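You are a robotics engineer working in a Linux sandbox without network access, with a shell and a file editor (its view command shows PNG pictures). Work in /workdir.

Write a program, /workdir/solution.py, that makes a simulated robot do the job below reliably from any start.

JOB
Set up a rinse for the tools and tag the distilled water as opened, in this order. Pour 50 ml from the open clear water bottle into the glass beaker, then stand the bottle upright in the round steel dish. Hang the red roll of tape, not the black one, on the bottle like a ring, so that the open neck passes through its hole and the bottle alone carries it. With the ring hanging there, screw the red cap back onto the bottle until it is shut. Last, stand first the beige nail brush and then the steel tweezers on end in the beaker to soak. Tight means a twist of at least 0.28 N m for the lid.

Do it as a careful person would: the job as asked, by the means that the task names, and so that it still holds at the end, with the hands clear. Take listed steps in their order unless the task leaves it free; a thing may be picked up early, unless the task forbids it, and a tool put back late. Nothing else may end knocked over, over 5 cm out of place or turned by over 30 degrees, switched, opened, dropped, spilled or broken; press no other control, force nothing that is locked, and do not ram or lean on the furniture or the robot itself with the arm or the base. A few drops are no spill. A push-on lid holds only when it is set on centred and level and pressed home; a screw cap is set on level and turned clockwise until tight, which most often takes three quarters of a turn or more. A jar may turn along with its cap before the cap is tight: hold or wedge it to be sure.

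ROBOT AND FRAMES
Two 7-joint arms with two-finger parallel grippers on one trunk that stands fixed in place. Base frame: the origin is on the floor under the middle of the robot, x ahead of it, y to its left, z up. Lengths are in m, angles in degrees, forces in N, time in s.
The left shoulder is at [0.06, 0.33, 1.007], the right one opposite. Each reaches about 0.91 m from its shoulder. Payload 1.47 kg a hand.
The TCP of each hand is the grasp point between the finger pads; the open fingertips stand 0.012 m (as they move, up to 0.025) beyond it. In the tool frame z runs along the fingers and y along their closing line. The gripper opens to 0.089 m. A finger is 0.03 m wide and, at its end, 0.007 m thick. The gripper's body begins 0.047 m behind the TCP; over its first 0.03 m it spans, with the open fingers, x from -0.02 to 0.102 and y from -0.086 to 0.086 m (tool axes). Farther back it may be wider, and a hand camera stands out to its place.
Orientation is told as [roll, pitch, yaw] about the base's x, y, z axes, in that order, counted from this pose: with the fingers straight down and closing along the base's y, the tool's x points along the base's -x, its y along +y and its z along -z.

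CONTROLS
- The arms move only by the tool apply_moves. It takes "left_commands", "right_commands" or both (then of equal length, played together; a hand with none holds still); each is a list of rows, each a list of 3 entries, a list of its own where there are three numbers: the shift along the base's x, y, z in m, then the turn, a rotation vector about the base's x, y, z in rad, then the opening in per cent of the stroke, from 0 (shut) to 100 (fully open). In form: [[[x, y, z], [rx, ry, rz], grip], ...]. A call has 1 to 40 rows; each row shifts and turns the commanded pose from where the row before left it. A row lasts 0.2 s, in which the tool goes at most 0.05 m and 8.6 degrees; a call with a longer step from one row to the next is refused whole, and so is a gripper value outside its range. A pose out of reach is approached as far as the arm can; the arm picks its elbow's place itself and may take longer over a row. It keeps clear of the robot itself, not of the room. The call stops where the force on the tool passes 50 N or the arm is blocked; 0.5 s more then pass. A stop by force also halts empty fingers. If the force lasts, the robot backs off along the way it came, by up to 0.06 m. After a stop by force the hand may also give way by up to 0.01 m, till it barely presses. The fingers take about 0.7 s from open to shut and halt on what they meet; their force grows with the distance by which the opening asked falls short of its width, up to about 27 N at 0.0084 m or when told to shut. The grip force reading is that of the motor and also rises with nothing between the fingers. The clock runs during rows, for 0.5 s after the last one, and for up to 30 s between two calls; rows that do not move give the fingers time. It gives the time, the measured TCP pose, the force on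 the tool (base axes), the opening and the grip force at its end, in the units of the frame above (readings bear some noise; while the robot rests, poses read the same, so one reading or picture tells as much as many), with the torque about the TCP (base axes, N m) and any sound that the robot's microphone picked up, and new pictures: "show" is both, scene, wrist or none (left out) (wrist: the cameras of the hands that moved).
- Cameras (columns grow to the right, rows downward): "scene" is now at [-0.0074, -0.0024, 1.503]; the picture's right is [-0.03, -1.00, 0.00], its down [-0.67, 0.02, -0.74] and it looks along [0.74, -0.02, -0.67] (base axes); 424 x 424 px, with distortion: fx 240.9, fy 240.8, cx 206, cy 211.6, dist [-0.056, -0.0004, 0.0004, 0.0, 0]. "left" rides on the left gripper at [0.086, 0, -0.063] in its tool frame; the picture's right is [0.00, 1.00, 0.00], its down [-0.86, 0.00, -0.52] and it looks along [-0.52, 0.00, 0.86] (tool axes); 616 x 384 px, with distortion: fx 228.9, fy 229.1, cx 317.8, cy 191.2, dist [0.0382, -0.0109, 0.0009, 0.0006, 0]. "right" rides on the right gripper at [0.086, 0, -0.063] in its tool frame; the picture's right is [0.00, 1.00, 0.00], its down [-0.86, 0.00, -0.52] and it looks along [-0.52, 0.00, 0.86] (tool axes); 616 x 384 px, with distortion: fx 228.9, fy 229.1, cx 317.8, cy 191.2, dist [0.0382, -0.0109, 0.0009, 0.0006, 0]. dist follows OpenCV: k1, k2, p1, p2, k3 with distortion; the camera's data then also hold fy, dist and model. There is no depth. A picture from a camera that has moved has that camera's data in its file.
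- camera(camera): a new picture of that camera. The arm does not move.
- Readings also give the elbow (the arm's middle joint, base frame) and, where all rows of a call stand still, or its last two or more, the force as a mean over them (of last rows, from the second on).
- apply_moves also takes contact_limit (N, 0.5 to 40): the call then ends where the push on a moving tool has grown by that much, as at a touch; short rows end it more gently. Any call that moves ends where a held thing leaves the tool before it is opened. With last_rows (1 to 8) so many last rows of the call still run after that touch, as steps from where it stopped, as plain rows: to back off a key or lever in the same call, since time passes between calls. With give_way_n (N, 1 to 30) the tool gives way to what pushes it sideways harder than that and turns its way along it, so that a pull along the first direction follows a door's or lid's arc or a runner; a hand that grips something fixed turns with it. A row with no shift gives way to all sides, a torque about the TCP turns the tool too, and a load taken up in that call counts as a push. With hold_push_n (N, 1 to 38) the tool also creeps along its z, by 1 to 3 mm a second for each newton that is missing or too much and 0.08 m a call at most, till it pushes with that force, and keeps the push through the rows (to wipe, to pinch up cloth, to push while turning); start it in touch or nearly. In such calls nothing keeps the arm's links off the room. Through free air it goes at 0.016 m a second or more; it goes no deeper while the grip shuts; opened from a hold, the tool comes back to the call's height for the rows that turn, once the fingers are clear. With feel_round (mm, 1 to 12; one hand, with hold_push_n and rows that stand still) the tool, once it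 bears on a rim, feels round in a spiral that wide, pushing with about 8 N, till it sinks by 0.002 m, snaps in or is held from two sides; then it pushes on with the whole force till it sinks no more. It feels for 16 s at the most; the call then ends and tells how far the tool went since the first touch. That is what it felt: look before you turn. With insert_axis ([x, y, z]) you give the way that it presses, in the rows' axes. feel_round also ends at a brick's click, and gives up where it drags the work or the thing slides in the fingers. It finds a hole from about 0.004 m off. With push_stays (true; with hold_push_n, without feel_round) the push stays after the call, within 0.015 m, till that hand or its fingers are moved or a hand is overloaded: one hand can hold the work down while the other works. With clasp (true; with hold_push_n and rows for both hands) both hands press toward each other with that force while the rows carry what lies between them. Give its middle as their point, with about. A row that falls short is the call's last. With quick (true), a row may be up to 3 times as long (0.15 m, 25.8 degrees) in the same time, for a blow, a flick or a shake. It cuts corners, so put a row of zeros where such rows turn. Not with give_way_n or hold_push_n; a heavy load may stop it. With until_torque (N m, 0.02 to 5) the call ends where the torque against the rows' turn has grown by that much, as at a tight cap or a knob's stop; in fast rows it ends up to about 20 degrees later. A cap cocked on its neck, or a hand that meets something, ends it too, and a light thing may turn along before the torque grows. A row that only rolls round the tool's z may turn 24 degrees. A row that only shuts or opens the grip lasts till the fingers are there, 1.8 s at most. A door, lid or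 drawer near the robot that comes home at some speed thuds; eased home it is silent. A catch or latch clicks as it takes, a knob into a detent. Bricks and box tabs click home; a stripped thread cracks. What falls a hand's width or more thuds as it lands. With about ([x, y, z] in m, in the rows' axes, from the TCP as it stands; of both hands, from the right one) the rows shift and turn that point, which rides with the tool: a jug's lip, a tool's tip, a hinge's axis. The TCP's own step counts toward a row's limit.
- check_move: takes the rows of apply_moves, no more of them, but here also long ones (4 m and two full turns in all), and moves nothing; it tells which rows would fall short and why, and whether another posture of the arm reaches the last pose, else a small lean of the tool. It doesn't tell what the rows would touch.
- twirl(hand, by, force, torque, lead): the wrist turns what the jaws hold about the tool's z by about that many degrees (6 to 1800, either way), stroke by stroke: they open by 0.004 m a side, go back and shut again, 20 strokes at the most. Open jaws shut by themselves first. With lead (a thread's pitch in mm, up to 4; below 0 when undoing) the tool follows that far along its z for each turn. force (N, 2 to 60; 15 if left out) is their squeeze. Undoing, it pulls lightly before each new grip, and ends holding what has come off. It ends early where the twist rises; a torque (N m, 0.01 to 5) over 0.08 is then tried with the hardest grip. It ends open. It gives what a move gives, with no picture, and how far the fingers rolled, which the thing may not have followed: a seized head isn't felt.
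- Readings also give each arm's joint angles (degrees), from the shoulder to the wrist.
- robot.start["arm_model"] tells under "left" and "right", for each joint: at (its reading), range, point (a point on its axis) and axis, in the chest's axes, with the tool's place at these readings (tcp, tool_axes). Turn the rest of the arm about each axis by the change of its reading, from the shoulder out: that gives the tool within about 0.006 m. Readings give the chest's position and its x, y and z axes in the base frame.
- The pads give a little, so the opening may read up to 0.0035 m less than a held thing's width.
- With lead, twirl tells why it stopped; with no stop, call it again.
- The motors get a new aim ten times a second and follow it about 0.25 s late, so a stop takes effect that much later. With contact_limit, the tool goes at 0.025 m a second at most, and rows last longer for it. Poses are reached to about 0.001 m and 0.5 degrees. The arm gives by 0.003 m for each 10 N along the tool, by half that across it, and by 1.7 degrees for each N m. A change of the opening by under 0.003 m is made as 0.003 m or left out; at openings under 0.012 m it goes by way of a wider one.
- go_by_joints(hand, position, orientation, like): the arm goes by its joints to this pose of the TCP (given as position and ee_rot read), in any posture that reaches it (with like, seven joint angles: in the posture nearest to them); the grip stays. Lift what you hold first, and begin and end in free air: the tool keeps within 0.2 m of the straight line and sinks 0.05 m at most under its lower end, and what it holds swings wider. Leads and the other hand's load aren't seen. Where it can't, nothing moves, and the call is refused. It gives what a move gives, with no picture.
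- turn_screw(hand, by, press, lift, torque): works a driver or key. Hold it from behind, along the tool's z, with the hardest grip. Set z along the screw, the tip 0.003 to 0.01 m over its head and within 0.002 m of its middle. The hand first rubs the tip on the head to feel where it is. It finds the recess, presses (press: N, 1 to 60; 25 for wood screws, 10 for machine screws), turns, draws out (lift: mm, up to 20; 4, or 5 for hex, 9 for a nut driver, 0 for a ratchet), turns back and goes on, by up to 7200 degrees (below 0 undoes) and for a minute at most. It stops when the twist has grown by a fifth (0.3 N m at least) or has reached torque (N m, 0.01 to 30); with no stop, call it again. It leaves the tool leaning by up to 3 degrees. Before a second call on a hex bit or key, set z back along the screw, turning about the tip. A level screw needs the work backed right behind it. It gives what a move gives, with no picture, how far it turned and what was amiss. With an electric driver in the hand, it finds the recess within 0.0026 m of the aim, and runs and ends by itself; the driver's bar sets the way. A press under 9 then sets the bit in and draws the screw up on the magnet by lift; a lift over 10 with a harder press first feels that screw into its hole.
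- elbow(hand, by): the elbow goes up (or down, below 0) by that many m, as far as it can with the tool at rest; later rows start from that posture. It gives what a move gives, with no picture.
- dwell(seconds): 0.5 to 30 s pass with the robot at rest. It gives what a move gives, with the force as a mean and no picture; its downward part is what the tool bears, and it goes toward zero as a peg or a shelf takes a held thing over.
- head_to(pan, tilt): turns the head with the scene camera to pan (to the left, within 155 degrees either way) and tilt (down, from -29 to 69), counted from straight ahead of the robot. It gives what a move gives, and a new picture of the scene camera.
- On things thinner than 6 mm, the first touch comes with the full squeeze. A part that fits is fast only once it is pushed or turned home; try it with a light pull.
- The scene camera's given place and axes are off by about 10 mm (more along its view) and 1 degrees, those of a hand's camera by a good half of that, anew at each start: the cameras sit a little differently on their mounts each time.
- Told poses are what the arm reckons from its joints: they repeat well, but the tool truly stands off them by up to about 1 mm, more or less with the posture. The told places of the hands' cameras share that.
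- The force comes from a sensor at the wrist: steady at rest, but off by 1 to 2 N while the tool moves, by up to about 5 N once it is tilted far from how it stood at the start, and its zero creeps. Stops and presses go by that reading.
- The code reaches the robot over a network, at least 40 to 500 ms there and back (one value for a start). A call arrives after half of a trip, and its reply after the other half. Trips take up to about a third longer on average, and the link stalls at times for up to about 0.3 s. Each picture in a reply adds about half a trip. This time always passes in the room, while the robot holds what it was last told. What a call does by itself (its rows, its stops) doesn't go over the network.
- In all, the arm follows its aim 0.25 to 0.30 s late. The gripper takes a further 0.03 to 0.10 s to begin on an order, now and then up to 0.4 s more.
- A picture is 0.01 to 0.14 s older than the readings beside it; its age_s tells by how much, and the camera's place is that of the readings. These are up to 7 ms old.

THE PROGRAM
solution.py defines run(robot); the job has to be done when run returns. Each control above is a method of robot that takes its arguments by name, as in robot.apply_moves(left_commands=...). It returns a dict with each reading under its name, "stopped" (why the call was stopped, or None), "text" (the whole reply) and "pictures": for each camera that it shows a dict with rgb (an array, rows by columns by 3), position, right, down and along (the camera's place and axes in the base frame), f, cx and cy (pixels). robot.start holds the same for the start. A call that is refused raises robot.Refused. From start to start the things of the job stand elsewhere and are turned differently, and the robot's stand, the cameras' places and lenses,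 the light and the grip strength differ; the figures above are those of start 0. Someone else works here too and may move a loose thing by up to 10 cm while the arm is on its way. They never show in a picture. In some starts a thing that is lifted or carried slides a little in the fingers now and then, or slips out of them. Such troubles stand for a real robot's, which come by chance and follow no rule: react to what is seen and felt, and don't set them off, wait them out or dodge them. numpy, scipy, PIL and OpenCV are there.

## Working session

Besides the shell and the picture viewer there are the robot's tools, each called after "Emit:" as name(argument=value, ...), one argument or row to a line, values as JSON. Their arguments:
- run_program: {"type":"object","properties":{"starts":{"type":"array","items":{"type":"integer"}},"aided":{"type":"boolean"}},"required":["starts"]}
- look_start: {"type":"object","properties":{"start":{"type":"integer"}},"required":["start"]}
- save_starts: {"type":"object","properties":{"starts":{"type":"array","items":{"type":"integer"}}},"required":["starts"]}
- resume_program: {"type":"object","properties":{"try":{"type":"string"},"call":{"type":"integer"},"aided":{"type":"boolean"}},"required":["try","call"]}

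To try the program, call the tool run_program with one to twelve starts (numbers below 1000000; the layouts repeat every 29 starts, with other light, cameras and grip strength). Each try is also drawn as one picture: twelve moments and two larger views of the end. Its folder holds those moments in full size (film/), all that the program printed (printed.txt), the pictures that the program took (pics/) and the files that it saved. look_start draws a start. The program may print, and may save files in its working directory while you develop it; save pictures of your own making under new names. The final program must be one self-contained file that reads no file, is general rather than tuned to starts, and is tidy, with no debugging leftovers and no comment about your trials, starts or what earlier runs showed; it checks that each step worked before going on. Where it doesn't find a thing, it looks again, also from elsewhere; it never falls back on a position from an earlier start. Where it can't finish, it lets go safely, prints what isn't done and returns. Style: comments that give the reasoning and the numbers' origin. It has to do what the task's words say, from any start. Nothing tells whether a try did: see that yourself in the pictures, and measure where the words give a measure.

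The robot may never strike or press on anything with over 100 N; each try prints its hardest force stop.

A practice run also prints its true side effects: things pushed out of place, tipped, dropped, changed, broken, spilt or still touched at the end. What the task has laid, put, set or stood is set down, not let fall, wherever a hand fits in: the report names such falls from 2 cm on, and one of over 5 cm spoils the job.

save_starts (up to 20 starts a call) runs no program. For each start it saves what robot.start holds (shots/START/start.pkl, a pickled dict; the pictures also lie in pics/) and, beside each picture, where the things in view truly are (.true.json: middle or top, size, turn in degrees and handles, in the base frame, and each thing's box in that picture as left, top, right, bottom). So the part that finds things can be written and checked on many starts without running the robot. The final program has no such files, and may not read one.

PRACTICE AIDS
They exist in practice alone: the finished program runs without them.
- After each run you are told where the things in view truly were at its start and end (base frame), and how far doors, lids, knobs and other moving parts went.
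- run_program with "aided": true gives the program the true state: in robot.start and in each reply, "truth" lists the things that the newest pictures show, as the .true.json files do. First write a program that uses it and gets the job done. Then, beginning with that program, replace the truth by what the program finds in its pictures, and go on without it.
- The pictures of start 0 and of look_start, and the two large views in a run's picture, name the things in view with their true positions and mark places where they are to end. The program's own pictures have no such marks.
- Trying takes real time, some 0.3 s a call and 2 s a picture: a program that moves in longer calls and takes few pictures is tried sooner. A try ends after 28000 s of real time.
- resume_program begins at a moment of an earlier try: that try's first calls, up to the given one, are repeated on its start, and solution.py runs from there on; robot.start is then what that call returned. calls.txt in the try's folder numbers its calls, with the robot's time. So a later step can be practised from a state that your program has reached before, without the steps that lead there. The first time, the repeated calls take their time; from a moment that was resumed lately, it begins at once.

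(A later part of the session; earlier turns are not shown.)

Emit:
run_program(
  starts=[325,334,335,336,337,338,339,340,341,342,343,344],
)

```text
start 325: the program ran to its end; ended at 416 s after 241 calls; force stops 0; side effects: none; picture: runs/030_start325/film.png
truly, at the start (base frame, m): distilled water bottle middle [0.559, -0.009, 0.871], turned 107.0 degrees; lab beaker middle [0.721, -0.216, 0.797], turned 83.0 degrees; parts dish top [0.665, 0.22, 0.764], turned -90.0 degrees; insulating tape middle [0.658, 0.349, 0.759], turned 99.0 degrees; nail brush middle [0.688, -0.467, 0.767], turned 56.0 degrees; beaker top [0.721, -0.214, 0.754], turned 83.0 degrees; tweezers middle [0.608, -0.321, 0.754], turned 74.0 degrees
truly, at the end (base frame, m): distilled water bottle middle [0.666, 0.219, 0.885], turned 105.0 degrees; lab beaker middle [0.721, -0.216, 0.797], turned 83.0 degrees; parts dish top [0.665, 0.22, 0.764], turned -90.0 degrees; insulating tape middle [0.665, 0.219, 0.975], turned -45.0 degrees; nail brush middle [0.722, -0.211, 0.801], turned -126.0 degrees; beaker top [0.721, -0.214, 0.754], turned 83.0 degrees; tweezers middle [0.709, -0.236, 0.814], turned 61.0 degrees; lid middle [0.666, 0.219, 1.0], turned -88.0 degrees; insulating tape middle [0.625, 0.46, 0.759], turned -90.0 degrees; soldering iron middle [0.823, 0.422, 0.788], turned -90.0 degrees; steel parts dish middle [0.665, 0.22, 0.771], turned -90.0 degrees; rechargeable battery middle [0.791, -0.484, 0.757], turned -76.0 degrees; rechargeable battery middle [0.798, -0.406, 0.757], turned -81.0 degrees; rechargeable battery middle [0.812, -0.445, 0.757], turned -98.0 degrees; rechargeable battery middle [0.806, -0.523, 0.757], turned -101.0 degrees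; iron stand middle [0.822, 0.417, 0.773], turned -90.0 degrees
truly, parts that move: soldering station switch turns from 0 (shut) to 44 (open) degrees: -0 at the start, -0 to -0 on the way, -0 at the end; copy socket jaw slides from 0 (shut) to 5 (open) mm: 0 at the start, 0 to 0 on the way, 0 at the end; tester dial turns from 0 (shut) to 180 (open) degrees: 0 at the start, 0 to 0 on the way, 0 at the end; tester bay spring slides from 0 (shut) to 4 (open) mm: -0 at the start, -0 to -0 on the way, -0 at the end; second charger bay spring slides from 0 (shut) to 4 (open) mm: -0 at the start, -0 to -0 on the way, -0 at the end; copy socket lever turns from 0 (shut) to 80 (open) degrees: 0 at the start, 0 to 0 on the way, 0 at the end; write button slides from 0 (shut) to 3 (open) mm: -0 at the start, -0 to -0 on the way, -0 at the end; check button slides from 0 (shut) to 3 (open) mm: -0 at the start, -0 to -0 on the way, -0 at the end
poured 49 ml
screw the cap on: the cap slipped out of the fingers
screw the cap on: the cap slipped out of the fingers
done

start 334: the program ran to its end; ended at 387 s after 205 calls; force stops 0; side effects: none; picture: runs/030_start334/film.png
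truly, at the start (base frame, m): distilled water bottle middle [0.707, 0.027, 0.871], turned -83.0 degrees; lab beaker middle [0.543, -0.036, 0.797], turned 165.0 degrees; parts dish top [0.591, 0.358, 0.764], turned 177.0 degrees; insulating tape middle [0.536, 0.626, 0.759], turned 53.0 degrees; nail brush middle [0.724, -0.266, 0.767], turned 19.0 degrees; tweezers middle [0.563, -0.223, 0.754], turned 17.0 degrees
truly, at the end (base frame, m): distilled water bottle middle [0.592, 0.356, 0.885], turned -65.0 degrees; lab beaker middle [0.543, -0.036, 0.797], turned 166.0 degrees; insulating tape middle [0.592, 0.356, 0.975], turned 55.0 degrees; nail brush middle [0.548, -0.03, 0.801], turned -139.0 degrees; beaker top [0.541, -0.035, 0.754], turned 166.0 degrees; tweezers middle [0.531, -0.056, 0.813], turned 117.0 degrees; lid middle [0.592, 0.356, 1.0], turned 133.0 degrees; steel parts dish middle [0.591, 0.358, 0.771], turned 177.0 degrees; insulating tape middle [0.625, 0.51, 0.759], turned -90.0 degrees; soldering iron middle [0.823, 0.472, 0.788], turned -90.0 degrees; rechargeable battery middle [0.791, -0.434, 0.757], turned -76.0 degrees; rechargeable battery middle [0.806, -0.473, 0.757], turned -101.0 degrees; rechargeable battery middle [0.798, -0.356, 0.757], turned -81.0 degrees; rechargeable battery middle [0.812, -0.395, 0.757], turned -98.0 degrees; iron stand middle [0.822, 0.467, 0.773], turned -90.0 degrees; circuit board middle [0.806, 0.318, 0.76], turned -86.0 degrees
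truly, parts that move: tester dial turns from 0 (shut) to 180 (open) degrees: 0 at the start, 0 to 0 on the way, 0 at the end; copy socket jaw slides from 0 (shut) to 5 (open) mm: 0 at the start, 0 to 0 on the way, 0 at the end; write button slides from 0 (shut) to 3 (open) mm: -0 at the start, -0 to -0 on the way, -0 at the end; check button slides from 0 (shut) to 3 (open) mm: -0 at the start, -0 to -0 on the way, -0 at the end; copy socket lever turns from 0 (shut) to 80 (open) degrees: 0 at the start, 0 to 0 on the way, 0 at the end; eraser timer dial turns from 0 (shut) to 270 (open) degrees: 0 at the start, 0 to 0 on the way, 0 at the end; soldering station switch turns from 0 (shut) to 44 (open) degrees: -0 at the start, -0 to -0 on the way, -0 at the end; temperature dial turns from 0 (shut) to 270 (open) degrees: 0 at the start, 0 to 0 on the way, 0 at the end
poured 49 ml
stand the tweezers in the beaker: lost sight of the tweezers
done

start 335: the program ran to its end; ended at 375 s after 193 calls; force stops 0; side effects: none; picture: runs/030_start335/film.png
truly, at the start (base frame, m): distilled water bottle middle [0.629, -0.031, 0.871], turned 123.0 degrees; lab beaker middle [0.693, -0.254, 0.797], turned -67.0 degrees; parts dish top [0.665, 0.22, 0.764], turned -90.0 degrees; insulating tape middle [0.61, 0.558, 0.759], turned 15.0 degrees; nail brush middle [0.62, -0.457, 0.767], turned 40.0 degrees; beaker top [0.694, -0.255, 0.754], turned -67.0 degrees; tweezers middle [0.529, -0.26, 0.754], turned 88.0 degrees
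truly, at the end (base frame, m): distilled water bottle middle [0.665, 0.221, 0.885], turned 134.0 degrees; lab beaker middle [0.693, -0.254, 0.797], turned -67.0 degrees; parts dish top [0.665, 0.22, 0.764], turned -90.0 degrees; insulating tape middle [0.665, 0.221, 0.975], turned 14.0 degrees; nail brush middle [0.697, -0.25, 0.801], turned -112.0 degrees; beaker top [0.694, -0.255, 0.754], turned -67.0 degrees; tweezers middle [0.684, -0.278, 0.814], turned 59.0 degrees; lid middle [0.665, 0.221, 1.0], turned 169.0 degrees; insulating tape middle [0.625, 0.46, 0.759], turned -90.0 degrees; soldering iron middle [0.823, 0.422, 0.788], turned -90.0 degrees; steel parts dish middle [0.665, 0.22, 0.771], turned -90.0 degrees; rechargeable battery middle [0.791, -0.484, 0.757], turned -76.0 degrees; rechargeable battery middle [0.798, -0.406, 0.757], turned -81.0 degrees; rechargeable battery middle [0.812, -0.445, 0.757], turned -98.0 degrees; rechargeable battery middle [0.806, -0.523, 0.757], turned -101.0 degrees; iron stand middle [0.822, 0.417, 0.773], turned -90.0 degrees
truly, parts that move: soldering station switch turns from 0 (shut) to 44 (open) degrees: -0 at the start, -0 to -0 on the way, -0 at the end; copy socket jaw slides from 0 (shut) to 5 (open) mm: 0 at the start, 0 to 0 on the way, 0 at the end; tester dial turns from 0 (shut) to 180 (open) degrees: 0 at the start, 0 to 0 on the way, 0 at the end; tester bay spring slides from 0 (shut) to 4 (open) mm: -0 at the start, -0 to -0 on the way, -0 at the end; write button slides from 0 (shut) to 3 (open) mm: -0 at the start, -0 to -0 on the way, -0 at the end; check button slides from 0 (shut) to 3 (open) mm: -0 at the start, -0 to -0 on the way, -0 at the end; copy socket lever turns from 0 (shut) to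 80 (open) degrees: 0 at the start, 0 to 0 on the way, 0 at the end; fume fan switch turns from 0 (shut) to 44 (open) degrees: -0 at the start, -0 to -0 on the way, -0 at the end
poured 50 ml
done

start 336: the program ran to its end; ended at 429 s after 227 calls; force stops 0; side effects: none; picture: runs/030_start336/film.png
truly, at the start (base frame, m): distilled water bottle middle [0.602, -0.012, 0.871], turned 60.0 degrees; lab beaker middle [0.718, -0.141, 0.797], turned -84.0 degrees; parts dish top [0.665, 0.22, 0.764], turned -90.0 degrees; insulating tape middle [0.531, 0.355, 0.759], turned -24.0 degrees; nail brush middle [0.739, -0.32, 0.767], turned -20.0 degrees; beaker top [0.718, -0.143, 0.754], turned -84.0 degrees; tweezers middle [0.686, -0.435, 0.754], turned -155.0 degrees
truly, at the end (base frame, m): distilled water bottle middle [0.673, 0.237, 0.885], turned 75.0 degrees; lab beaker middle [0.718, -0.141, 0.797], turned -83.0 degrees; parts dish top [0.665, 0.22, 0.764], turned -90.0 degrees; insulating tape middle [0.673, 0.237, 0.975], turned -45.0 degrees; nail brush middle [0.719, -0.135, 0.801], turned -95.0 degrees; beaker top [0.718, -0.143, 0.754], turned -83.0 degrees; tweezers middle [0.709, -0.155, 0.807], turned -20.0 degrees; lid middle [0.673, 0.237, 1.0], turned 173.0 degrees; insulating tape middle [0.625, 0.46, 0.759], turned -90.0 degrees; soldering iron middle [0.823, 0.422, 0.788], turned -90.0 degrees; steel parts dish middle [0.665, 0.22, 0.771], turned -90.0 degrees; rechargeable battery middle [0.791, -0.484, 0.757], turned -76.0 degrees; rechargeable battery middle [0.798, -0.406, 0.757], turned -81.0 degrees; rechargeable battery middle [0.812, -0.445, 0.757], turned -98.0 degrees; iron stand middle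 [0.822, 0.417, 0.773], turned -90.0 degrees; rechargeable battery middle [0.806, -0.523, 0.757], turned -101.0 degrees
truly, parts that move: soldering station switch turns from 0 (shut) to 44 (open) degrees: -0 at the start, -0 to -0 on the way, -0 at the end; copy socket jaw slides from 0 (shut) to 5 (open) mm: 0 at the start, 0 to 0 on the way, 0 at the end; tester dial turns from 0 (shut) to 180 (open) degrees: 0 at the start, 0 to 0 on the way, 0 at the end; tester bay spring slides from 0 (shut) to 4 (open) mm: -0 at the start, -0 to -0 on the way, -0 at the end; copy socket lever turns from 0 (shut) to 80 (open) degrees: 0 at the start, 0 to 0 on the way, 0 at the end; write button slides from 0 (shut) to 3 (open) mm: -0 at the start, -0 to -0 on the way, -0 at the end; check button slides from 0 (shut) to 3 (open) mm: -0 at the start, -0 to -0 on the way, -0 at the end; eraser timer dial turns from 0 (shut) to 270 (open) degrees: 0 at the start, 0 to 0 on the way, 0 at the end
poured 59 ml
hang the red tape on the bottle: the red tape had been moved
done

start 337: the program ran to its end; ended at 414 s after 181 calls; force stops 0; side effects: none; picture: runs/030_start337/film.png
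truly, at the start (base frame, m): distilled water bottle middle [0.689, 0.099, 0.871], turned 123.0 degrees; lab beaker middle [0.72, -0.099, 0.797], turned -159.0 degrees; parts dish top [0.573, 0.288, 0.764], turned 90.0 degrees; insulating tape middle [0.545, 0.441, 0.759], turned 92.0 degrees; nail brush middle [0.712, -0.308, 0.767], turned -45.0 degrees; beaker top [0.718, -0.1, 0.754], turned -159.0 degrees; tweezers middle [0.564, -0.361, 0.754], turned -67.0 degrees; lid middle [0.57, 0.12, 0.761], turned -90.0 degrees
truly, at the end (base frame, m): distilled water bottle middle [0.575, 0.288, 0.885], turned 145.0 degrees; lab beaker middle [0.72, -0.099, 0.797], turned -159.0 degrees; insulating tape middle [0.575, 0.287, 0.975], turned 24.0 degrees; nail brush middle [0.721, -0.091, 0.801], turned -123.0 degrees; beaker top [0.718, -0.1, 0.754], turned -159.0 degrees; tweezers middle [0.705, -0.123, 0.814], turned 60.0 degrees; lid middle [0.575, 0.288, 1.0], turned -174.0 degrees; insulating tape middle [0.625, 0.46, 0.759], turned -90.0 degrees; steel parts dish middle [0.573, 0.288, 0.771], turned 90.0 degrees; soldering iron middle [0.822, 0.422, 0.788], turned -90.0 degrees; rechargeable battery middle [0.791, -0.484, 0.757], turned -76.0 degrees; rechargeable battery middle [0.798, -0.406, 0.757], turned -81.0 degrees; rechargeable battery middle [0.812, -0.445, 0.757], turned -98.0 degrees; rechargeable battery middle [0.806, -0.523, 0.757], turned -101.0 degrees; iron stand middle [0.822, 0.418, 0.773], turned -90.0 degrees; second charger bay spring middle [0.846, -0.356, 0.784], slid to -0.0 (shut 0.0, open 0.004)
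truly, parts that move: soldering station switch turns from 0 (shut) to 44 (open) degrees: -0 at the start, -0 to -0 on the way, -0 at the end; copy socket jaw slides from 0 (shut) to 5 (open) mm: 0 at the start, 0 to 0 on the way, 0 at the end; tester dial turns from 0 (shut) to 180 (open) degrees: 0 at the start, 0 to 0 on the way, 0 at the end; tester bay spring slides from 0 (shut) to 4 (open) mm: -0 at the start, -0 to -0 on the way, -0 at the end; eraser timer dial turns from 0 (shut) to 270 (open) degrees: 0 at the start, 0 to 0 on the way, 0 at the end; copy socket lever turns from 0 (shut) to 80 (open) degrees: 0 at the start, 0 to 0 on the way, 0 at the end; check button slides from 0 (shut) to 3 (open) mm: -0 at the start, -0 to -0 on the way, -0 at the end; write button slides from 0 (shut) to 3 (open) mm: -0 at the start, -0 to -0 on the way, -0 at the end
poured 50 ml
done

start 338: the program ran to its end; ended at 367 s after 207 calls; force stops 0; side effects: none; picture: runs/030_start338/film.png
truly, at the start (base frame, m): distilled water bottle middle [0.596, -0.015, 0.871], turned 170.0 degrees; lab beaker middle [0.63, -0.128, 0.797], turned -119.0 degrees; parts dish top [0.597, 0.279, 0.764], turned -81.0 degrees; insulating tape middle [0.535, 0.482, 0.759], turned 176.0 degrees; nail brush middle [0.728, -0.107, 0.767], turned 116.0 degrees; beaker top [0.629, -0.129, 0.754], turned -119.0 degrees; tweezers middle [0.549, -0.455, 0.754], turned -164.0 degrees
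truly, at the end (base frame, m): distilled water bottle middle [0.6, 0.278, 0.885], turned -171.0 degrees; lab beaker middle [0.63, -0.128, 0.797], turned -119.0 degrees; parts dish top [0.597, 0.279, 0.764], turned -81.0 degrees; insulating tape middle [0.599, 0.279, 0.976], turned 146.0 degrees; nail brush middle [0.627, -0.121, 0.801], turned 95.0 degrees; beaker top [0.629, -0.129, 0.754], turned -119.0 degrees; lid middle [0.6, 0.278, 1.0], turned 93.0 degrees; insulating tape middle [0.625, 0.46, 0.759], turned -90.0 degrees; steel parts dish middle [0.597, 0.279, 0.771], turned -81.0 degrees; soldering iron middle [0.823, 0.422, 0.788], turned -90.0 degrees; rechargeable battery middle [0.791, -0.484, 0.757], turned -76.0 degrees; rechargeable battery middle [0.798, -0.406, 0.757], turned -81.0 degrees; rechargeable battery middle [0.812, -0.445, 0.757], turned -98.0 degrees; rechargeable battery middle [0.806, -0.523, 0.757], turned -101.0 degrees; iron stand middle [0.822, 0.417, 0.773], turned -90.0 degrees; second charger bay spring middle [0.846, -0.356, 0.784], slid to -0.0 (shut 0.0, open 0.004)
truly, parts that move: soldering station switch turns from 0 (shut) to 44 (open) degrees: -0 at the start, -0 to -0 on the way, -0 at the end; copy socket jaw slides from 0 (shut) to 5 (open) mm: 0 at the start, 0 to 0 on the way, 0 at the end; tester dial turns from 0 (shut) to 180 (open) degrees: 0 at the start, 0 to 0 on the way, 0 at the end; tester bay spring slides from 0 (shut) to 4 (open) mm: -0 at the start, -0 to -0 on the way, -0 at the end; write button slides from 0 (shut) to 3 (open) mm: -0 at the start, -0 to -0 on the way, -0 at the end; copy socket lever turns from 0 (shut) to 80 (open) degrees: 0 at the start, 0 to 0 on the way, 0 at the end; check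 button slides from 0 (shut) to 3 (open) mm: -0 at the start, -0 to -0 on the way, -0 at the end; temperature dial turns from 0 (shut) to 270 (open) degrees: 0 at the start, 0 to 0 on the way, 0 at the end
poured 50 ml
done

start 339: the program ran to its end; ended at 402 s after 218 calls; force stops 0; side effects: none; picture: runs/030_start339/film.png
truly, at the start (base frame, m): distilled water bottle middle [0.711, -0.003, 0.871], turned -83.0 degrees; lab beaker middle [0.597, -0.224, 0.797], turned -101.0 degrees; parts dish top [0.598, 0.303, 0.764], turned 163.0 degrees; insulating tape middle [0.531, 0.513, 0.759], turned 106.0 degrees; nail brush middle [0.719, -0.214, 0.767], turned -109.0 degrees; beaker top [0.597, -0.226, 0.754], turned -101.0 degrees; tweezers middle [0.592, -0.047, 0.754], turned 64.0 degrees; lid middle [0.57, 0.12, 0.761], turned -90.0 degrees
truly, at the end (base frame, m): distilled water bottle middle [0.601, 0.305, 0.885], turned -53.0 degrees; lab beaker middle [0.597, -0.224, 0.797], turned -101.0 degrees; parts dish top [0.598, 0.303, 0.764], turned 163.0 degrees; insulating tape middle [0.601, 0.305, 0.975], turned 97.0 degrees; nail brush middle [0.596, -0.22, 0.801], turned 97.0 degrees; beaker top [0.597, -0.226, 0.754], turned -101.0 degrees; tweezers middle [0.594, -0.25, 0.813], turned 40.0 degrees; lid middle [0.601, 0.305, 1.0], turned 139.0 degrees; insulating tape middle [0.625, 0.46, 0.759], turned -90.0 degrees; steel parts dish middle [0.598, 0.303, 0.771], turned 163.0 degrees; soldering iron middle [0.823, 0.422, 0.788], turned -90.0 degrees; rechargeable battery middle [0.791, -0.484, 0.757], turned -76.0 degrees; rechargeable battery middle [0.798, -0.406, 0.757], turned -81.0 degrees; rechargeable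 battery middle [0.812, -0.445, 0.757], turned -98.0 degrees; rechargeable battery middle [0.806, -0.523, 0.757], turned -101.0 degrees; iron stand middle [0.822, 0.417, 0.773], turned -90.0 degrees
truly, parts that move: soldering station switch turns from 0 (shut) to 44 (open) degrees: -0 at the start, -0 to -0 on the way, -0 at the end; copy socket jaw slides from 0 (shut) to 5 (open) mm: 0 at the start, 0 to 0 on the way, 0 at the end; tester dial turns from 0 (shut) to 180 (open) degrees: 0 at the start, 0 to 0 on the way, 0 at the end; tester bay spring slides from 0 (shut) to 4 (open) mm: -0 at the start, -0 to -0 on the way, -0 at the end; write button slides from 0 (shut) to 3 (open) mm: -0 at the start, -0 to -0 on the way, -0 at the end; check button slides from 0 (shut) to 3 (open) mm: -0 at the start, -0 to -0 on the way, -0 at the end; copy socket lever turns from 0 (shut) to 80 (open) degrees: 0 at the start, 0 to 0 on the way, 0 at the end; eraser timer dial turns from 0 (shut) to 270 (open) degrees: 0 at the start, 0 to 0 on the way, 0 at the end
poured 48 ml
done

start 340: the program ran to its end; ended at 407 s after 226 calls; force stops 0; side effects: none; picture: runs/030_start340/film.png
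truly, at the start (base frame, m): distilled water bottle middle [0.667, -0.096, 0.871], turned 61.0 degrees; lab beaker middle [0.623, -0.205, 0.797], turned 74.0 degrees; parts dish top [0.585, 0.286, 0.764], turned 174.0 degrees; insulating tape middle [0.595, 0.568, 0.759], turned 111.0 degrees; nail brush middle [0.486, -0.149, 0.767], turned 147.0 degrees; beaker top [0.624, -0.203, 0.754], turned 74.0 degrees; tweezers middle [0.489, -0.309, 0.754], turned 84.0 degrees
truly, at the end (base frame, m): distilled water bottle middle [0.59, 0.284, 0.885], turned 102.0 degrees; lab beaker middle [0.623, -0.205, 0.797], turned 74.0 degrees; parts dish top [0.585, 0.286, 0.764], turned 174.0 degrees; insulating tape middle [0.591, 0.284, 0.975], turned 42.0 degrees; nail brush middle [0.627, -0.199, 0.801], turned 53.0 degrees; beaker top [0.624, -0.203, 0.754], turned 74.0 degrees; tweezers middle [0.613, -0.227, 0.814], turned 80.0 degrees; lid middle [0.59, 0.284, 1.0], turned 172.0 degrees; insulating tape middle [0.575, 0.46, 0.759], turned -90.0 degrees; steel parts dish middle [0.585, 0.286, 0.771], turned 174.0 degrees; soldering iron middle [0.773, 0.422, 0.788], turned -90.0 degrees; rechargeable battery middle [0.741, -0.484, 0.757], turned -76.0 degrees; rechargeable battery middle [0.748, -0.406, 0.757], turned -81.0 degrees; rechargeable battery middle [0.762, -0.445, 0.757], turned -98.0 degrees; iron stand middle [0.772, 0.417, 0.773], turned -90.0 degrees; second charger bay spring middle [0.796, -0.356, 0.784], slid to -0.0 (shut 0.0, open 0.004)
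truly, parts that move: soldering station switch turns from 0 (shut) to 44 (open) degrees: -0 at the start, -0 to -0 on the way, -0 at the end; copy socket jaw slides from 0 (shut) to 5 (open) mm: 0 at the start, 0 to 0 on the way, 0 at the end; tester dial turns from 0 (shut) to 180 (open) degrees: 0 at the start, 0 to 0 on the way, 0 at the end; first charger bay spring slides from 0 (shut) to 4 (open) mm: -0 at the start, -0 to -0 on the way, -0 at the end; tester bay spring slides from 0 (shut) to 4 (open) mm: -0 at the start, -0 to -0 on the way, -0 at the end; check button slides from 0 (shut) to 3 (open) mm: -0 at the start, -0 to -0 on the way, -0 at the end; copy socket lever turns from 0 (shut) to 80 (open) degrees: 0 at the start, 0 to 0 on the way, 0 at the end; write button slides from 0 (shut) to 3 (open) mm: -0 at the start, -0 to -0 on the way, -0 at the end
poured 51 ml
hang the red tape on the bottle: the red tape had been moved
done

start 341: the program ran to its end; ended at 353 s after 196 calls; force stops 0; side effects: none; picture: runs/030_start341/film.png
truly, at the start (base frame, m): distilled water bottle middle [0.485, -0.033, 0.871], turned 68.0 degrees; lab beaker middle [0.545, -0.28, 0.797], turned -51.0 degrees; parts dish top [0.615, 0.17, 0.764], turned -90.0 degrees; insulating tape middle [0.575, 0.309, 0.759], turned -91.0 degrees; nail brush middle [0.535, -0.427, 0.767], turned 109.0 degrees; beaker top [0.546, -0.281, 0.754], turned -51.0 degrees; tweezers middle [0.52, -0.15, 0.754], turned 25.0 degrees
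truly, at the end (base frame, m): distilled water bottle middle [0.614, 0.171, 0.885], turned 45.0 degrees; lab beaker middle [0.545, -0.28, 0.797], turned -51.0 degrees; parts dish top [0.615, 0.17, 0.764], turned -90.0 degrees; insulating tape middle [0.615, 0.17, 0.976], turned 114.0 degrees; nail brush middle [0.542, -0.272, 0.802], turned -26.0 degrees; beaker top [0.546, -0.281, 0.754], turned -51.0 degrees; tweezers middle [0.566, -0.284, 0.81], turned -113.0 degrees; lid middle [0.614, 0.171, 1.0], turned 140.0 degrees; insulating tape middle [0.575, 0.41, 0.759], turned -90.0 degrees; soldering iron middle [0.773, 0.372, 0.788], turned -90.0 degrees; rechargeable battery middle [0.748, -0.456, 0.757], turned -81.0 degrees; second charger bay spring middle [0.796, -0.406, 0.784], slid to -0.0 (shut 0.0, open 0.004); rechargeable battery middle [0.741, -0.534, 0.757], turned -76.0 degrees; first charger bay spring middle [0.796, -0.364, 0.784], slid to -0.0 (shut 0.0, open 0.004); rechargeable battery middle [0.762, -0.495, 0.757], turned -98.0 degrees; iron stand middle [0.772, 0.367, 0.773], turned -90.0 degrees
truly, parts that move: soldering station switch turns from 0 (shut) to 44 (open) degrees: -0 at the start, -0 to -0 on the way, -0 at the end; temperature dial turns from 0 (shut) to 270 (open) degrees: 0 at the start, 0 to 0 on the way, 0 at the end; copy socket jaw slides from 0 (shut) to 5 (open) mm: 0 at the start, 0 to 0 on the way, 0 at the end; write button slides from 0 (shut) to 3 (open) mm: -0 at the start, -0 to -0 on the way, -0 at the end; tester dial turns from 0 (shut) to 180 (open) degrees: 0 at the start, 0 to 0 on the way, 0 at the end; tester bay spring slides from 0 (shut) to 4 (open) mm: -0 at the start, -0 to -0 on the way, -0 at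 the end; fume fan switch turns from 0 (shut) to 44 (open) degrees: -0 at the start, -0 to -0 on the way, -0 at the end; first charger bay spring slides from 0 (shut) to 4 (open) mm: -0 at the start, -0 to -0 on the way, -0 at the end
poured 50 ml
done

start 342: the program ran to its end; ended at 342 s after 196 calls; force stops 0; side effects: none; picture: runs/030_start342/film.png
truly, at the start (base frame, m): distilled water bottle middle [0.693, 0.038, 0.871], turned -25.0 degrees; lab beaker middle [0.549, -0.283, 0.797], turned -80.0 degrees; parts dish top [0.58, 0.284, 0.764], turned 103.0 degrees; insulating tape middle [0.718, 0.366, 0.759], turned -101.0 degrees; nail brush middle [0.657, -0.155, 0.767], turned 68.0 degrees; beaker top [0.549, -0.285, 0.754], turned -80.0 degrees; tweezers middle [0.69, -0.053, 0.754], turned 165.0 degrees
truly, at the end (base frame, m): distilled water bottle middle [0.579, 0.285, 0.885], turned -5.0 degrees; lab beaker middle [0.549, -0.283, 0.797], turned -79.0 degrees; parts dish top [0.58, 0.284, 0.764], turned 103.0 degrees; insulating tape middle [0.579, 0.284, 0.975], turned -125.0 degrees; nail brush middle [0.549, -0.277, 0.801], turned 83.0 degrees; beaker top [0.549, -0.285, 0.754], turned -79.0 degrees; tweezers middle [0.542, -0.31, 0.814], turned 80.0 degrees; lid middle [0.579, 0.285, 1.0], turned 21.0 degrees; insulating tape middle [0.625, 0.46, 0.759], turned -90.0 degrees; steel parts dish middle [0.58, 0.284, 0.771], turned 103.0 degrees; soldering iron middle [0.823, 0.422, 0.788], turned -90.0 degrees; rechargeable battery middle [0.791, -0.484, 0.757], turned -76.0 degrees; rechargeable battery middle [0.798, -0.406, 0.757], turned -81.0 degrees; rechargeable battery middle [0.812, -0.445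, 0.757], turned -98.0 degrees; rechargeable battery middle [0.806, -0.523, 0.757], turned -101.0 degrees; iron stand middle [0.822, 0.417, 0.773], turned -90.0 degrees
truly, parts that move: soldering station switch turns from 0 (shut) to 44 (open) degrees: -0 at the start, -0 to -0 on the way, -0 at the end; copy socket jaw slides from 0 (shut) to 5 (open) mm: 0 at the start, 0 to 0 on the way, 0 at the end; tester dial turns from 0 (shut) to 180 (open) degrees: 0 at the start, 0 to 0 on the way, 0 at the end; first charger bay spring slides from 0 (shut) to 4 (open) mm: -0 at the start, -0 to -0 on the way, -0 at the end; eraser timer dial turns from 0 (shut) to 270 (open) degrees: 0 at the start, 0 to 0 on the way, 0 at the end; copy socket lever turns from 0 (shut) to 80 (open) degrees: 0 at the start, 0 to 0 on the way, 0 at the end; check button slides from 0 (shut) to 3 (open) mm: -0 at the start, -0 to -0 on the way, -0 at the end; fume fan switch turns from 0 (shut) to 44 (open) degrees: -0 at the start, -0 to -0 on the way, -0 at the end
poured 50 ml
done

start 343: the program ran to its end; ended at 631 s after 375 calls; force stops 0; side effects: none; picture: runs/030_start343/film.png
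truly, at the start (base frame, m): distilled water bottle middle [0.509, 0.018, 0.871], turned -105.0 degrees; lab beaker middle [0.54, -0.131, 0.797], turned -73.0 degrees; parts dish top [0.615, 0.22, 0.764], turned -90.0 degrees; insulating tape middle [0.492, 0.37, 0.759], turned -152.0 degrees; nail brush middle [0.645, -0.194, 0.767], turned -45.0 degrees; tweezers middle [0.627, -0.362, 0.754], turned -20.0 degrees
truly, at the end (base frame, m): distilled water bottle middle [0.615, 0.22, 0.885], turned -76.0 degrees; lab beaker middle [0.541, -0.131, 0.797], turned -73.0 degrees; insulating tape middle [0.615, 0.22, 0.975], turned 44.0 degrees; nail brush middle [0.538, -0.123, 0.801], turned 105.0 degrees; beaker top [0.541, -0.133, 0.754], turned -73.0 degrees; tweezers middle [0.544, -0.157, 0.814], turned 80.0 degrees; lid middle [0.615, 0.22, 1.0], turned -169.0 degrees; insulating tape middle [0.575, 0.46, 0.759], turned -90.0 degrees; soldering iron middle [0.773, 0.422, 0.788], turned -90.0 degrees; rechargeable battery middle [0.741, -0.484, 0.757], turned -76.0 degrees; rechargeable battery middle [0.748, -0.406, 0.757], turned -81.0 degrees; rechargeable battery middle [0.762, -0.445, 0.757], turned -98.0 degrees; second charger bay spring middle [0.796, -0.356, 0.784], slid to -0.0 (shut 0.0, open 0.004); iron stand middle [0.772, 0.417, 0.773], turned -90.0 degrees; rechargeable battery middle [0.756, -0.523, 0.757], turned -101.0 degrees; steel parts dish middle [0.615, 0.22, 0.771], turned -90.0 degrees
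truly, parts that move: soldering station switch turns from 0 (shut) to 44 (open) degrees: -0 at the start, -0 to -0 on the way, -0 at the end; tester bay spring slides from 0 (shut) to 4 (open) mm: -0 at the start, -0 to -0 on the way, -0 at the end; copy socket lever turns from 0 (shut) to 80 (open) degrees: 0 at the start, 0 to 0 on the way, 0 at the end; copy socket jaw slides from 0 (shut) to 5 (open) mm: 0 at the start, 0 to 0 on the way, 0 at the end; tester dial turns from 0 (shut) to 180 (open) degrees: 0 at the start, 0 to 0 on the way, 0 at the end; second charger bay spring slides from 0 (shut) to 4 (open) mm: -0 at the start, -0 to -0 on the way, -0 at the end; first charger bay spring slides from 0 (shut) to 4 (open) mm: -0 at the start, -0 to -0 on the way, -0 at the end; write button slides from 0 (shut) to 3 (open) mm: -0 at the start, -0 to -0 on the way, -0 at the end
pour 50 ml into the beaker: lost sight of the beaker
pour 50 ml into the beaker: the bottle has slid down in the fingers
pour 50 ml into the beaker: the bottle has slid down in the fingers
pour 50 ml into the beaker: the bottle has slid down in the fingers
pour 50 ml into the beaker: lost sight of the beaker
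pour 50 ml into the beaker: lost sight of the beaker
poured 54 ml
done

start 344: the program ran to its end; ended at 475 s after 247 calls; force stops 0; side effects: none; picture: runs/030_start344/film.png
truly, at the start (base frame, m): distilled water bottle middle [0.57, 0.049, 0.871], turned -80.0 degrees; lab beaker middle [0.539, -0.079, 0.797], turned -52.0 degrees; parts dish top [0.615, 0.36, 0.764], turned -88.0 degrees; insulating tape middle [0.529, 0.588, 0.759], turned 1.0 degrees; nail brush middle [0.699, -0.252, 0.767], turned -38.0 degrees; tweezers middle [0.552, -0.341, 0.754], turned 31.0 degrees
truly, at the end (base frame, m): distilled water bottle middle [0.618, 0.358, 0.885], turned -79.0 degrees; lab beaker middle [0.539, -0.079, 0.797], turned -52.0 degrees; parts dish top [0.615, 0.36, 0.764], turned -88.0 degrees; insulating tape middle [0.619, 0.358, 0.975], turned 41.0 degrees; nail brush middle [0.54, -0.074, 0.801], turned -70.0 degrees; beaker top [0.54, -0.08, 0.754], turned -52.0 degrees; tweezers middle [0.539, -0.098, 0.814], turned -60.0 degrees; lid middle [0.618, 0.358, 1.0], turned 126.0 degrees; steel parts dish middle [0.615, 0.36, 0.771], turned -88.0 degrees; insulating tape middle [0.625, 0.51, 0.759], turned -90.0 degrees; soldering iron middle [0.822, 0.472, 0.788], turned -90.0 degrees; rechargeable battery middle [0.791, -0.434, 0.757], turned -76.0 degrees; rechargeable battery middle [0.806, -0.473, 0.757], turned -101.0 degrees; rechargeable battery middle [0.798, -0.356, 0.757], turned -81.0 degrees; rechargeable battery middle [0.812, -0.395, 0.757], turned -98.0 degrees; iron stand middle [0.822, 0.468, 0.773], turned -90.0 degrees
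truly, parts that move: tester bay spring slides from 0 (shut) to 4 (open) mm: -0 at the start, -0 to -0 on the way, -0 at the end; tester dial turns from 0 (shut) to 180 (open) degrees: 0 at the start, 0 to 0 on the way, 0 at the end; copy socket jaw slides from 0 (shut) to 5 (open) mm: 0 at the start, 0 to 0 on the way, 0 at the end; check button slides from 0 (shut) to 3 (open) mm: -0 at the start, -0 to -0 on the way, -0 at the end; write button slides from 0 (shut) to 3 (open) mm: -0 at the start, -0 to -0 on the way, -0 at the end; first charger bay spring slides from 0 (shut) to 4 (open) mm: -0 at the start, -0 to -0 on the way, -0 at the end; second charger bay spring slides from 0 (shut) to 4 (open) mm: -0 at the start, -0 to -0 on the way, -0 at the end; copy socket lever turns from 0 (shut) to 80 (open) degrees: 0 at the start, 0 to 0 on the way, 0 at the end
poured 50 ml
done
```

```bash
cd /workdir; for s in 336 343; do echo == $s; grep -E '~~|>>>|let_run|sag|pour/weight|take_bottle/weight|lower|put_down' runs/030_start$s/log.txt | grep -v can_reach | sed -E 's/persist\///; s/ q\[.*\]//; s/let_run\/let_run/let_run/' | cut -c1-130 | awk '/sag/{printf "%s ", $2; next} /weight/{printf "w%s ", $4; next} {print}' | sed '/poured/q'; done
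```

```text
== 336
w-0.05 w0.05 w0.07 w-0.01 2.0 w2.20 w2.25 w2.20 w2.21 1.5 0.0    ~~ gauge None
   ~~ weighed 0.0: 0.0 -> 0.0
0.0 39 68.5 pour/fill/let_run/move r (637.9,-78.8,884.4) x^92.6 w72.0 F[-0.1,0.1,-2.1]
40 69.8 pour/fill/let_run/move r (636.9,-77.6,880.6) x^89.4 w72.0 F[-0.1,-0.1,-2.3]
   ~~ run 0.0 + 2.5 -> 2.8 onset 92.06 err None
0.0    ~~ gauge None
   ~~ weighed 1.1: 1.7 -> 1.6
0.0 51 87.5 pour/fill/let_run/move r (637.8,-79.0,885.0) x^92.6 w72.0 F[-0.4,0.3,-2.5]
52 90.4 pour/fill/let_run/move r (637.9,-78.0,880.1) x^89.1 w72.0 F[-0.1,-0.2,-2.4]
   ~~ run 1.6 + 2.5 -> 4.1 onset 92.26 err None
0.0    ~~ gauge -2.4
   ~~ weighed 10.1: 4.3 -> 4.3
0.0 63 108.0 pour/fill/let_run/move r (639.0,-80.5,886.9) x^93.7 w72.0 F[-0.1,-0.3,-2.4]
64 116.7 pour/fill/let_run/move r (638.9,-80.5,886.8) x^93.7 w72.0 F[-0.2,-0.2,-2.0]
65 118.8 pour/fill/let_run/move r (637.3,-78.1,880.5) x^89.6 w72.0 F[-0.4,-0.1,-1.5]
   ~~ run 4.3 + 36.6 -> 35.3 onset 92.19 err -6.656473541784655
-0.5    ~~ gauge 37.5
   ~~ weighed 45.6: 44.2 -> 44.2
3.5 76 136.5 pour/fill/let_run/move r (643.4,-77.6,886.9) x^93.9 w70.5 F[0.0,0.1,-2.0]
77 139.2 pour/fill/let_run/move r (641.8,-76.0,880.5) x^89.1 w70.5 F[-0.2,0.1,-1.5]
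   ~~ run 44.2 + 4.6 -> 48.8 onset 92.03 err -6.656473541784655
4.5    ~~ gauge 38.2
   ~~ weighed 50.3: 44.9 -> 44.9
-0.5 88 157.2 pour/fill/let_run/move r (647.8,-67.7,887.8) x^93.8 w69.6 F[0.4,-0.1,-2.0]
89 165.9 pour/fill/let_run/move r (647.8,-67.8,887.6) x^93.8 w69.6 F[0.3,-0.3,-2.0]
90 168.0 pour/fill/let_run/move r (646.9,-66.8,880.5) x^89.3 w69.6 F[0.1,0.1,-1.7]
   ~~ run 44.9 + 4.1 -> 48.7 onset 92.11 err -6.656473541784655
-0.5    ~~ gauge 41.3
   ~~ weighed 54.6: 48.0 -> 48.0
0.0 101 185.9 pour/fill/let_run/move r (647.2,-67.5,887.9) x^93.8 w69.6 F[-0.2,-0.3,-1.6]
102 194.7 pour/fill/let_run/move r (647.3,-67.4,887.6) x^94.3 w69.6 F[0.1,-0.3,-1.7]
103 196.8 pour/fill/let_run/move r (647.5,-67.8,880.3) x^89.7 w69.6 F[0.2,-0.4,-1.6]
   ~~ run 48.0 + 1.6 -> 49.1 onset 92.12 err -6.656473541784655
-1.0    ~~ gauge 52.6
>>> poured 59 ml
== 343
w-0.25 w-0.25 w-0.21 w-0.30 -1.5 w2.04 w1.99 w1.95 w1.95 3.5 2.0    ~~ gauge None
   ~~ weighed 0.0: 0.0 -> 0.0
2.5 >>> pour 50 ml into the beaker: lost sight of the beaker
w2.04 w2.07 w2.06 w2.04 3.5 2.0    ~~ gauge None
   ~~ weighed 0.0: 0.0 -> 0.0
None >>> pour 50 ml into the beaker: the bottle has slid down in the fingers
64 112.6 recover/put_down/go/move r (509.0,-244.9,1008.2) x^0.4 w68.8 F[0.2,-1.2,-2.5]
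65 114.2 recover/put_down/lower/move r (508.8,-245.9,928.8) x^0.0 w68.8 F[0.0,-1.1,-2.1]
66 117.2 recover/put_down/lower/touch r (508.5,-245.7,893.3) x^0.0 w68.8 F[-0.3,-0.9,-0.7] STOP stopped in row 12 (right hand): th
67 118.3 recover/put_down/lower/release/move r (508.5,-245.7,893.3) x^0.0 w88.9 F[-0.2,-0.9,-0.3]
68 120.5 recover/put_down/lower/back_out/move r (471.9,-350.2,1023.5) x^0.0 w88.9 F[-0.1,-0.9,-0.4]
w-0.19 w-0.24 w-0.19 w-0.21 -1.0 w1.99 w2.06 w2.02 w2.00 None >>> pour 50 ml into the beaker: the bottle has slid down in the fingers
94 154.3 recover/put_down/go/move r (509.1,-246.3,1006.1) x^0.5 w70.9 F[0.1,-0.8,-3.0]
95 155.9 recover/put_down/lower/move r (509.7,-246.2,925.8) x^0.7 w70.9 F[-0.1,-1.0,-2.9]
96 158.8 recover/put_down/lower/touch r (509.8,-246.2,890.4) x^0.5 w70.9 F[0.1,-0.8,-1.0] STOP stopped in row 12 (right hand): the
97 160.1 recover/put_down/lower/release/move r (509.8,-246.2,890.3) x^0.5 w88.9 F[0.0,-1.3,-0.4]
98 162.3 recover/put_down/lower/back_out/move r (510.6,-356.5,1019.9) x^0.4 w88.9 F[0.3,-0.8,-0.5]
w-0.21 w-0.16 w-0.25 w-0.22 -2.0 w1.94 w1.99 w1.96 w1.99 None >>> pour 50 ml into the beaker: the bottle has slid down in the fingers
124 196.7 recover/put_down/go/move r (509.4,-246.6,1010.4) x^0.1 w70.6 F[-0.2,-1.2,-2.3]
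125 198.3 recover/put_down/lower/move r (510.5,-247.2,928.9) x^0.1 w70.6 F[-0.2,-1.4,-2.4]
126 201.5 recover/put_down/lower/touch r (509.8,-247.4,890.1) x^0.4 w70.6 F[-0.4,-1.0,-0.5] STOP stopped in row 13 (right hand): t
127 202.5 recover/put_down/lower/release/move r (508.3,-246.6,890.2) x^0.5 w88.9 F[-0.1,-1.0,-0.2]
128 205.6 recover/put_down/lower/back_out/move r (456.6,-342.9,1020.3) x^0.3 w88.9 F[-0.2,-1.0,-0.1]
w-0.21 w-0.31 w-0.22 w-0.24 -2.0 w1.96 w2.10 w2.00 w2.00 0.5 0.5    ~~ gauge None
   ~~ weighed 0.0: 0.0 -> 0.0
2.5 161 248.6 pour/fill/let_run/move r (433.6,-109.1,886.2) x^92.6 w69.5 F[-0.3,-0.8,-2.5]
162 250.1 pour/fill/let_run/move r (432.9,-108.4,882.1) x^89.0 w69.5 F[-0.3,-1.1,-2.6]
   ~~ run 0.0 + 2.5 -> 2.6 onset 91.95 err None
4.5    ~~ gauge None
   ~~ weighed 8.7: 1.5 -> 2.2
0.5 >>> pour 50 ml into the beaker: lost sight of the beaker
w1.92 w1.93 w2.02 w1.98 -0.5 -1.5    ~~ gauge None
   ~~ weighed 1.5: 1.5 -> 1.4
0.5 >>> pour 50 ml into the beaker: lost sight of the beaker
198 315.4 recover/put_down/go/move r (515.2,-239.8,1011.6) x^0.3 w69.1 F[-0.1,-1.1,-2.6]
199 317.0 recover/put_down/lower/move r (515.5,-240.0,930.7) x^0.6 w69.1 F[-0.4,-1.6,-2.3]
200 320.0 recover/put_down/lower/touch r (516.0,-240.4,893.6) x^0.2 w69.1 F[-0.2,-0.9,-0.9] STOP stopped in row 12 (right hand): t
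201 321.0 recover/put_down/lower/release/move r (516.0,-240.4,893.7) x^0.2 w88.9 F[0.0,-1.2,-0.1]
202 323.3 recover/put_down/lower/back_out/move r (461.2,-336.5,1024.5) x^0.2 w88.9 F[-0.3,-1.1,-0.3]
w-0.12 w-0.17 w-0.21 w-0.11 -2.0 w2.03 w2.01 w1.99 w2.02 0.5 0.5    ~~ gauge None
   ~~ weighed 1.1: 1.1 -> 1.1
0.5 242 377.7 pour/fill/let_run/move r (432.9,-112.5,884.4) x^92.7 w69.1 F[-0.4,-1.1,-2.8]
243 379.0 pour/fill/let_run/move r (431.4,-112.1,879.8) x^89.3 w69.1 F[-0.3,-1.0,-2.5]
   ~~ run 1.1 + 2.5 -> 3.4 onset 92.19 err None
2.0    ~~ gauge 7.0
   ~~ weighed 7.7: 5.3 -> 5.3
3.0 254 395.5 pour/fill/let_run/move r (432.1,-112.5,886.2) x^93.7 w69.1 F[-0.1,-0.9,-2.5]
255 404.2 pour/fill/let_run/move r (432.2,-112.5,886.3) x^93.7 w69.1 F[-0.3,-1.2,-2.0]
256 406.0 pour/fill/let_run/move r (432.2,-111.2,879.7) x^89.6 w69.1 F[-0.4,-1.1,-2.0]
   ~~ run 5.3 + 35.8 -> 41.5 onset 91.98 err 1.6999934435666821
2.5    ~~ gauge 56.1
>>> poured 54 ml
```

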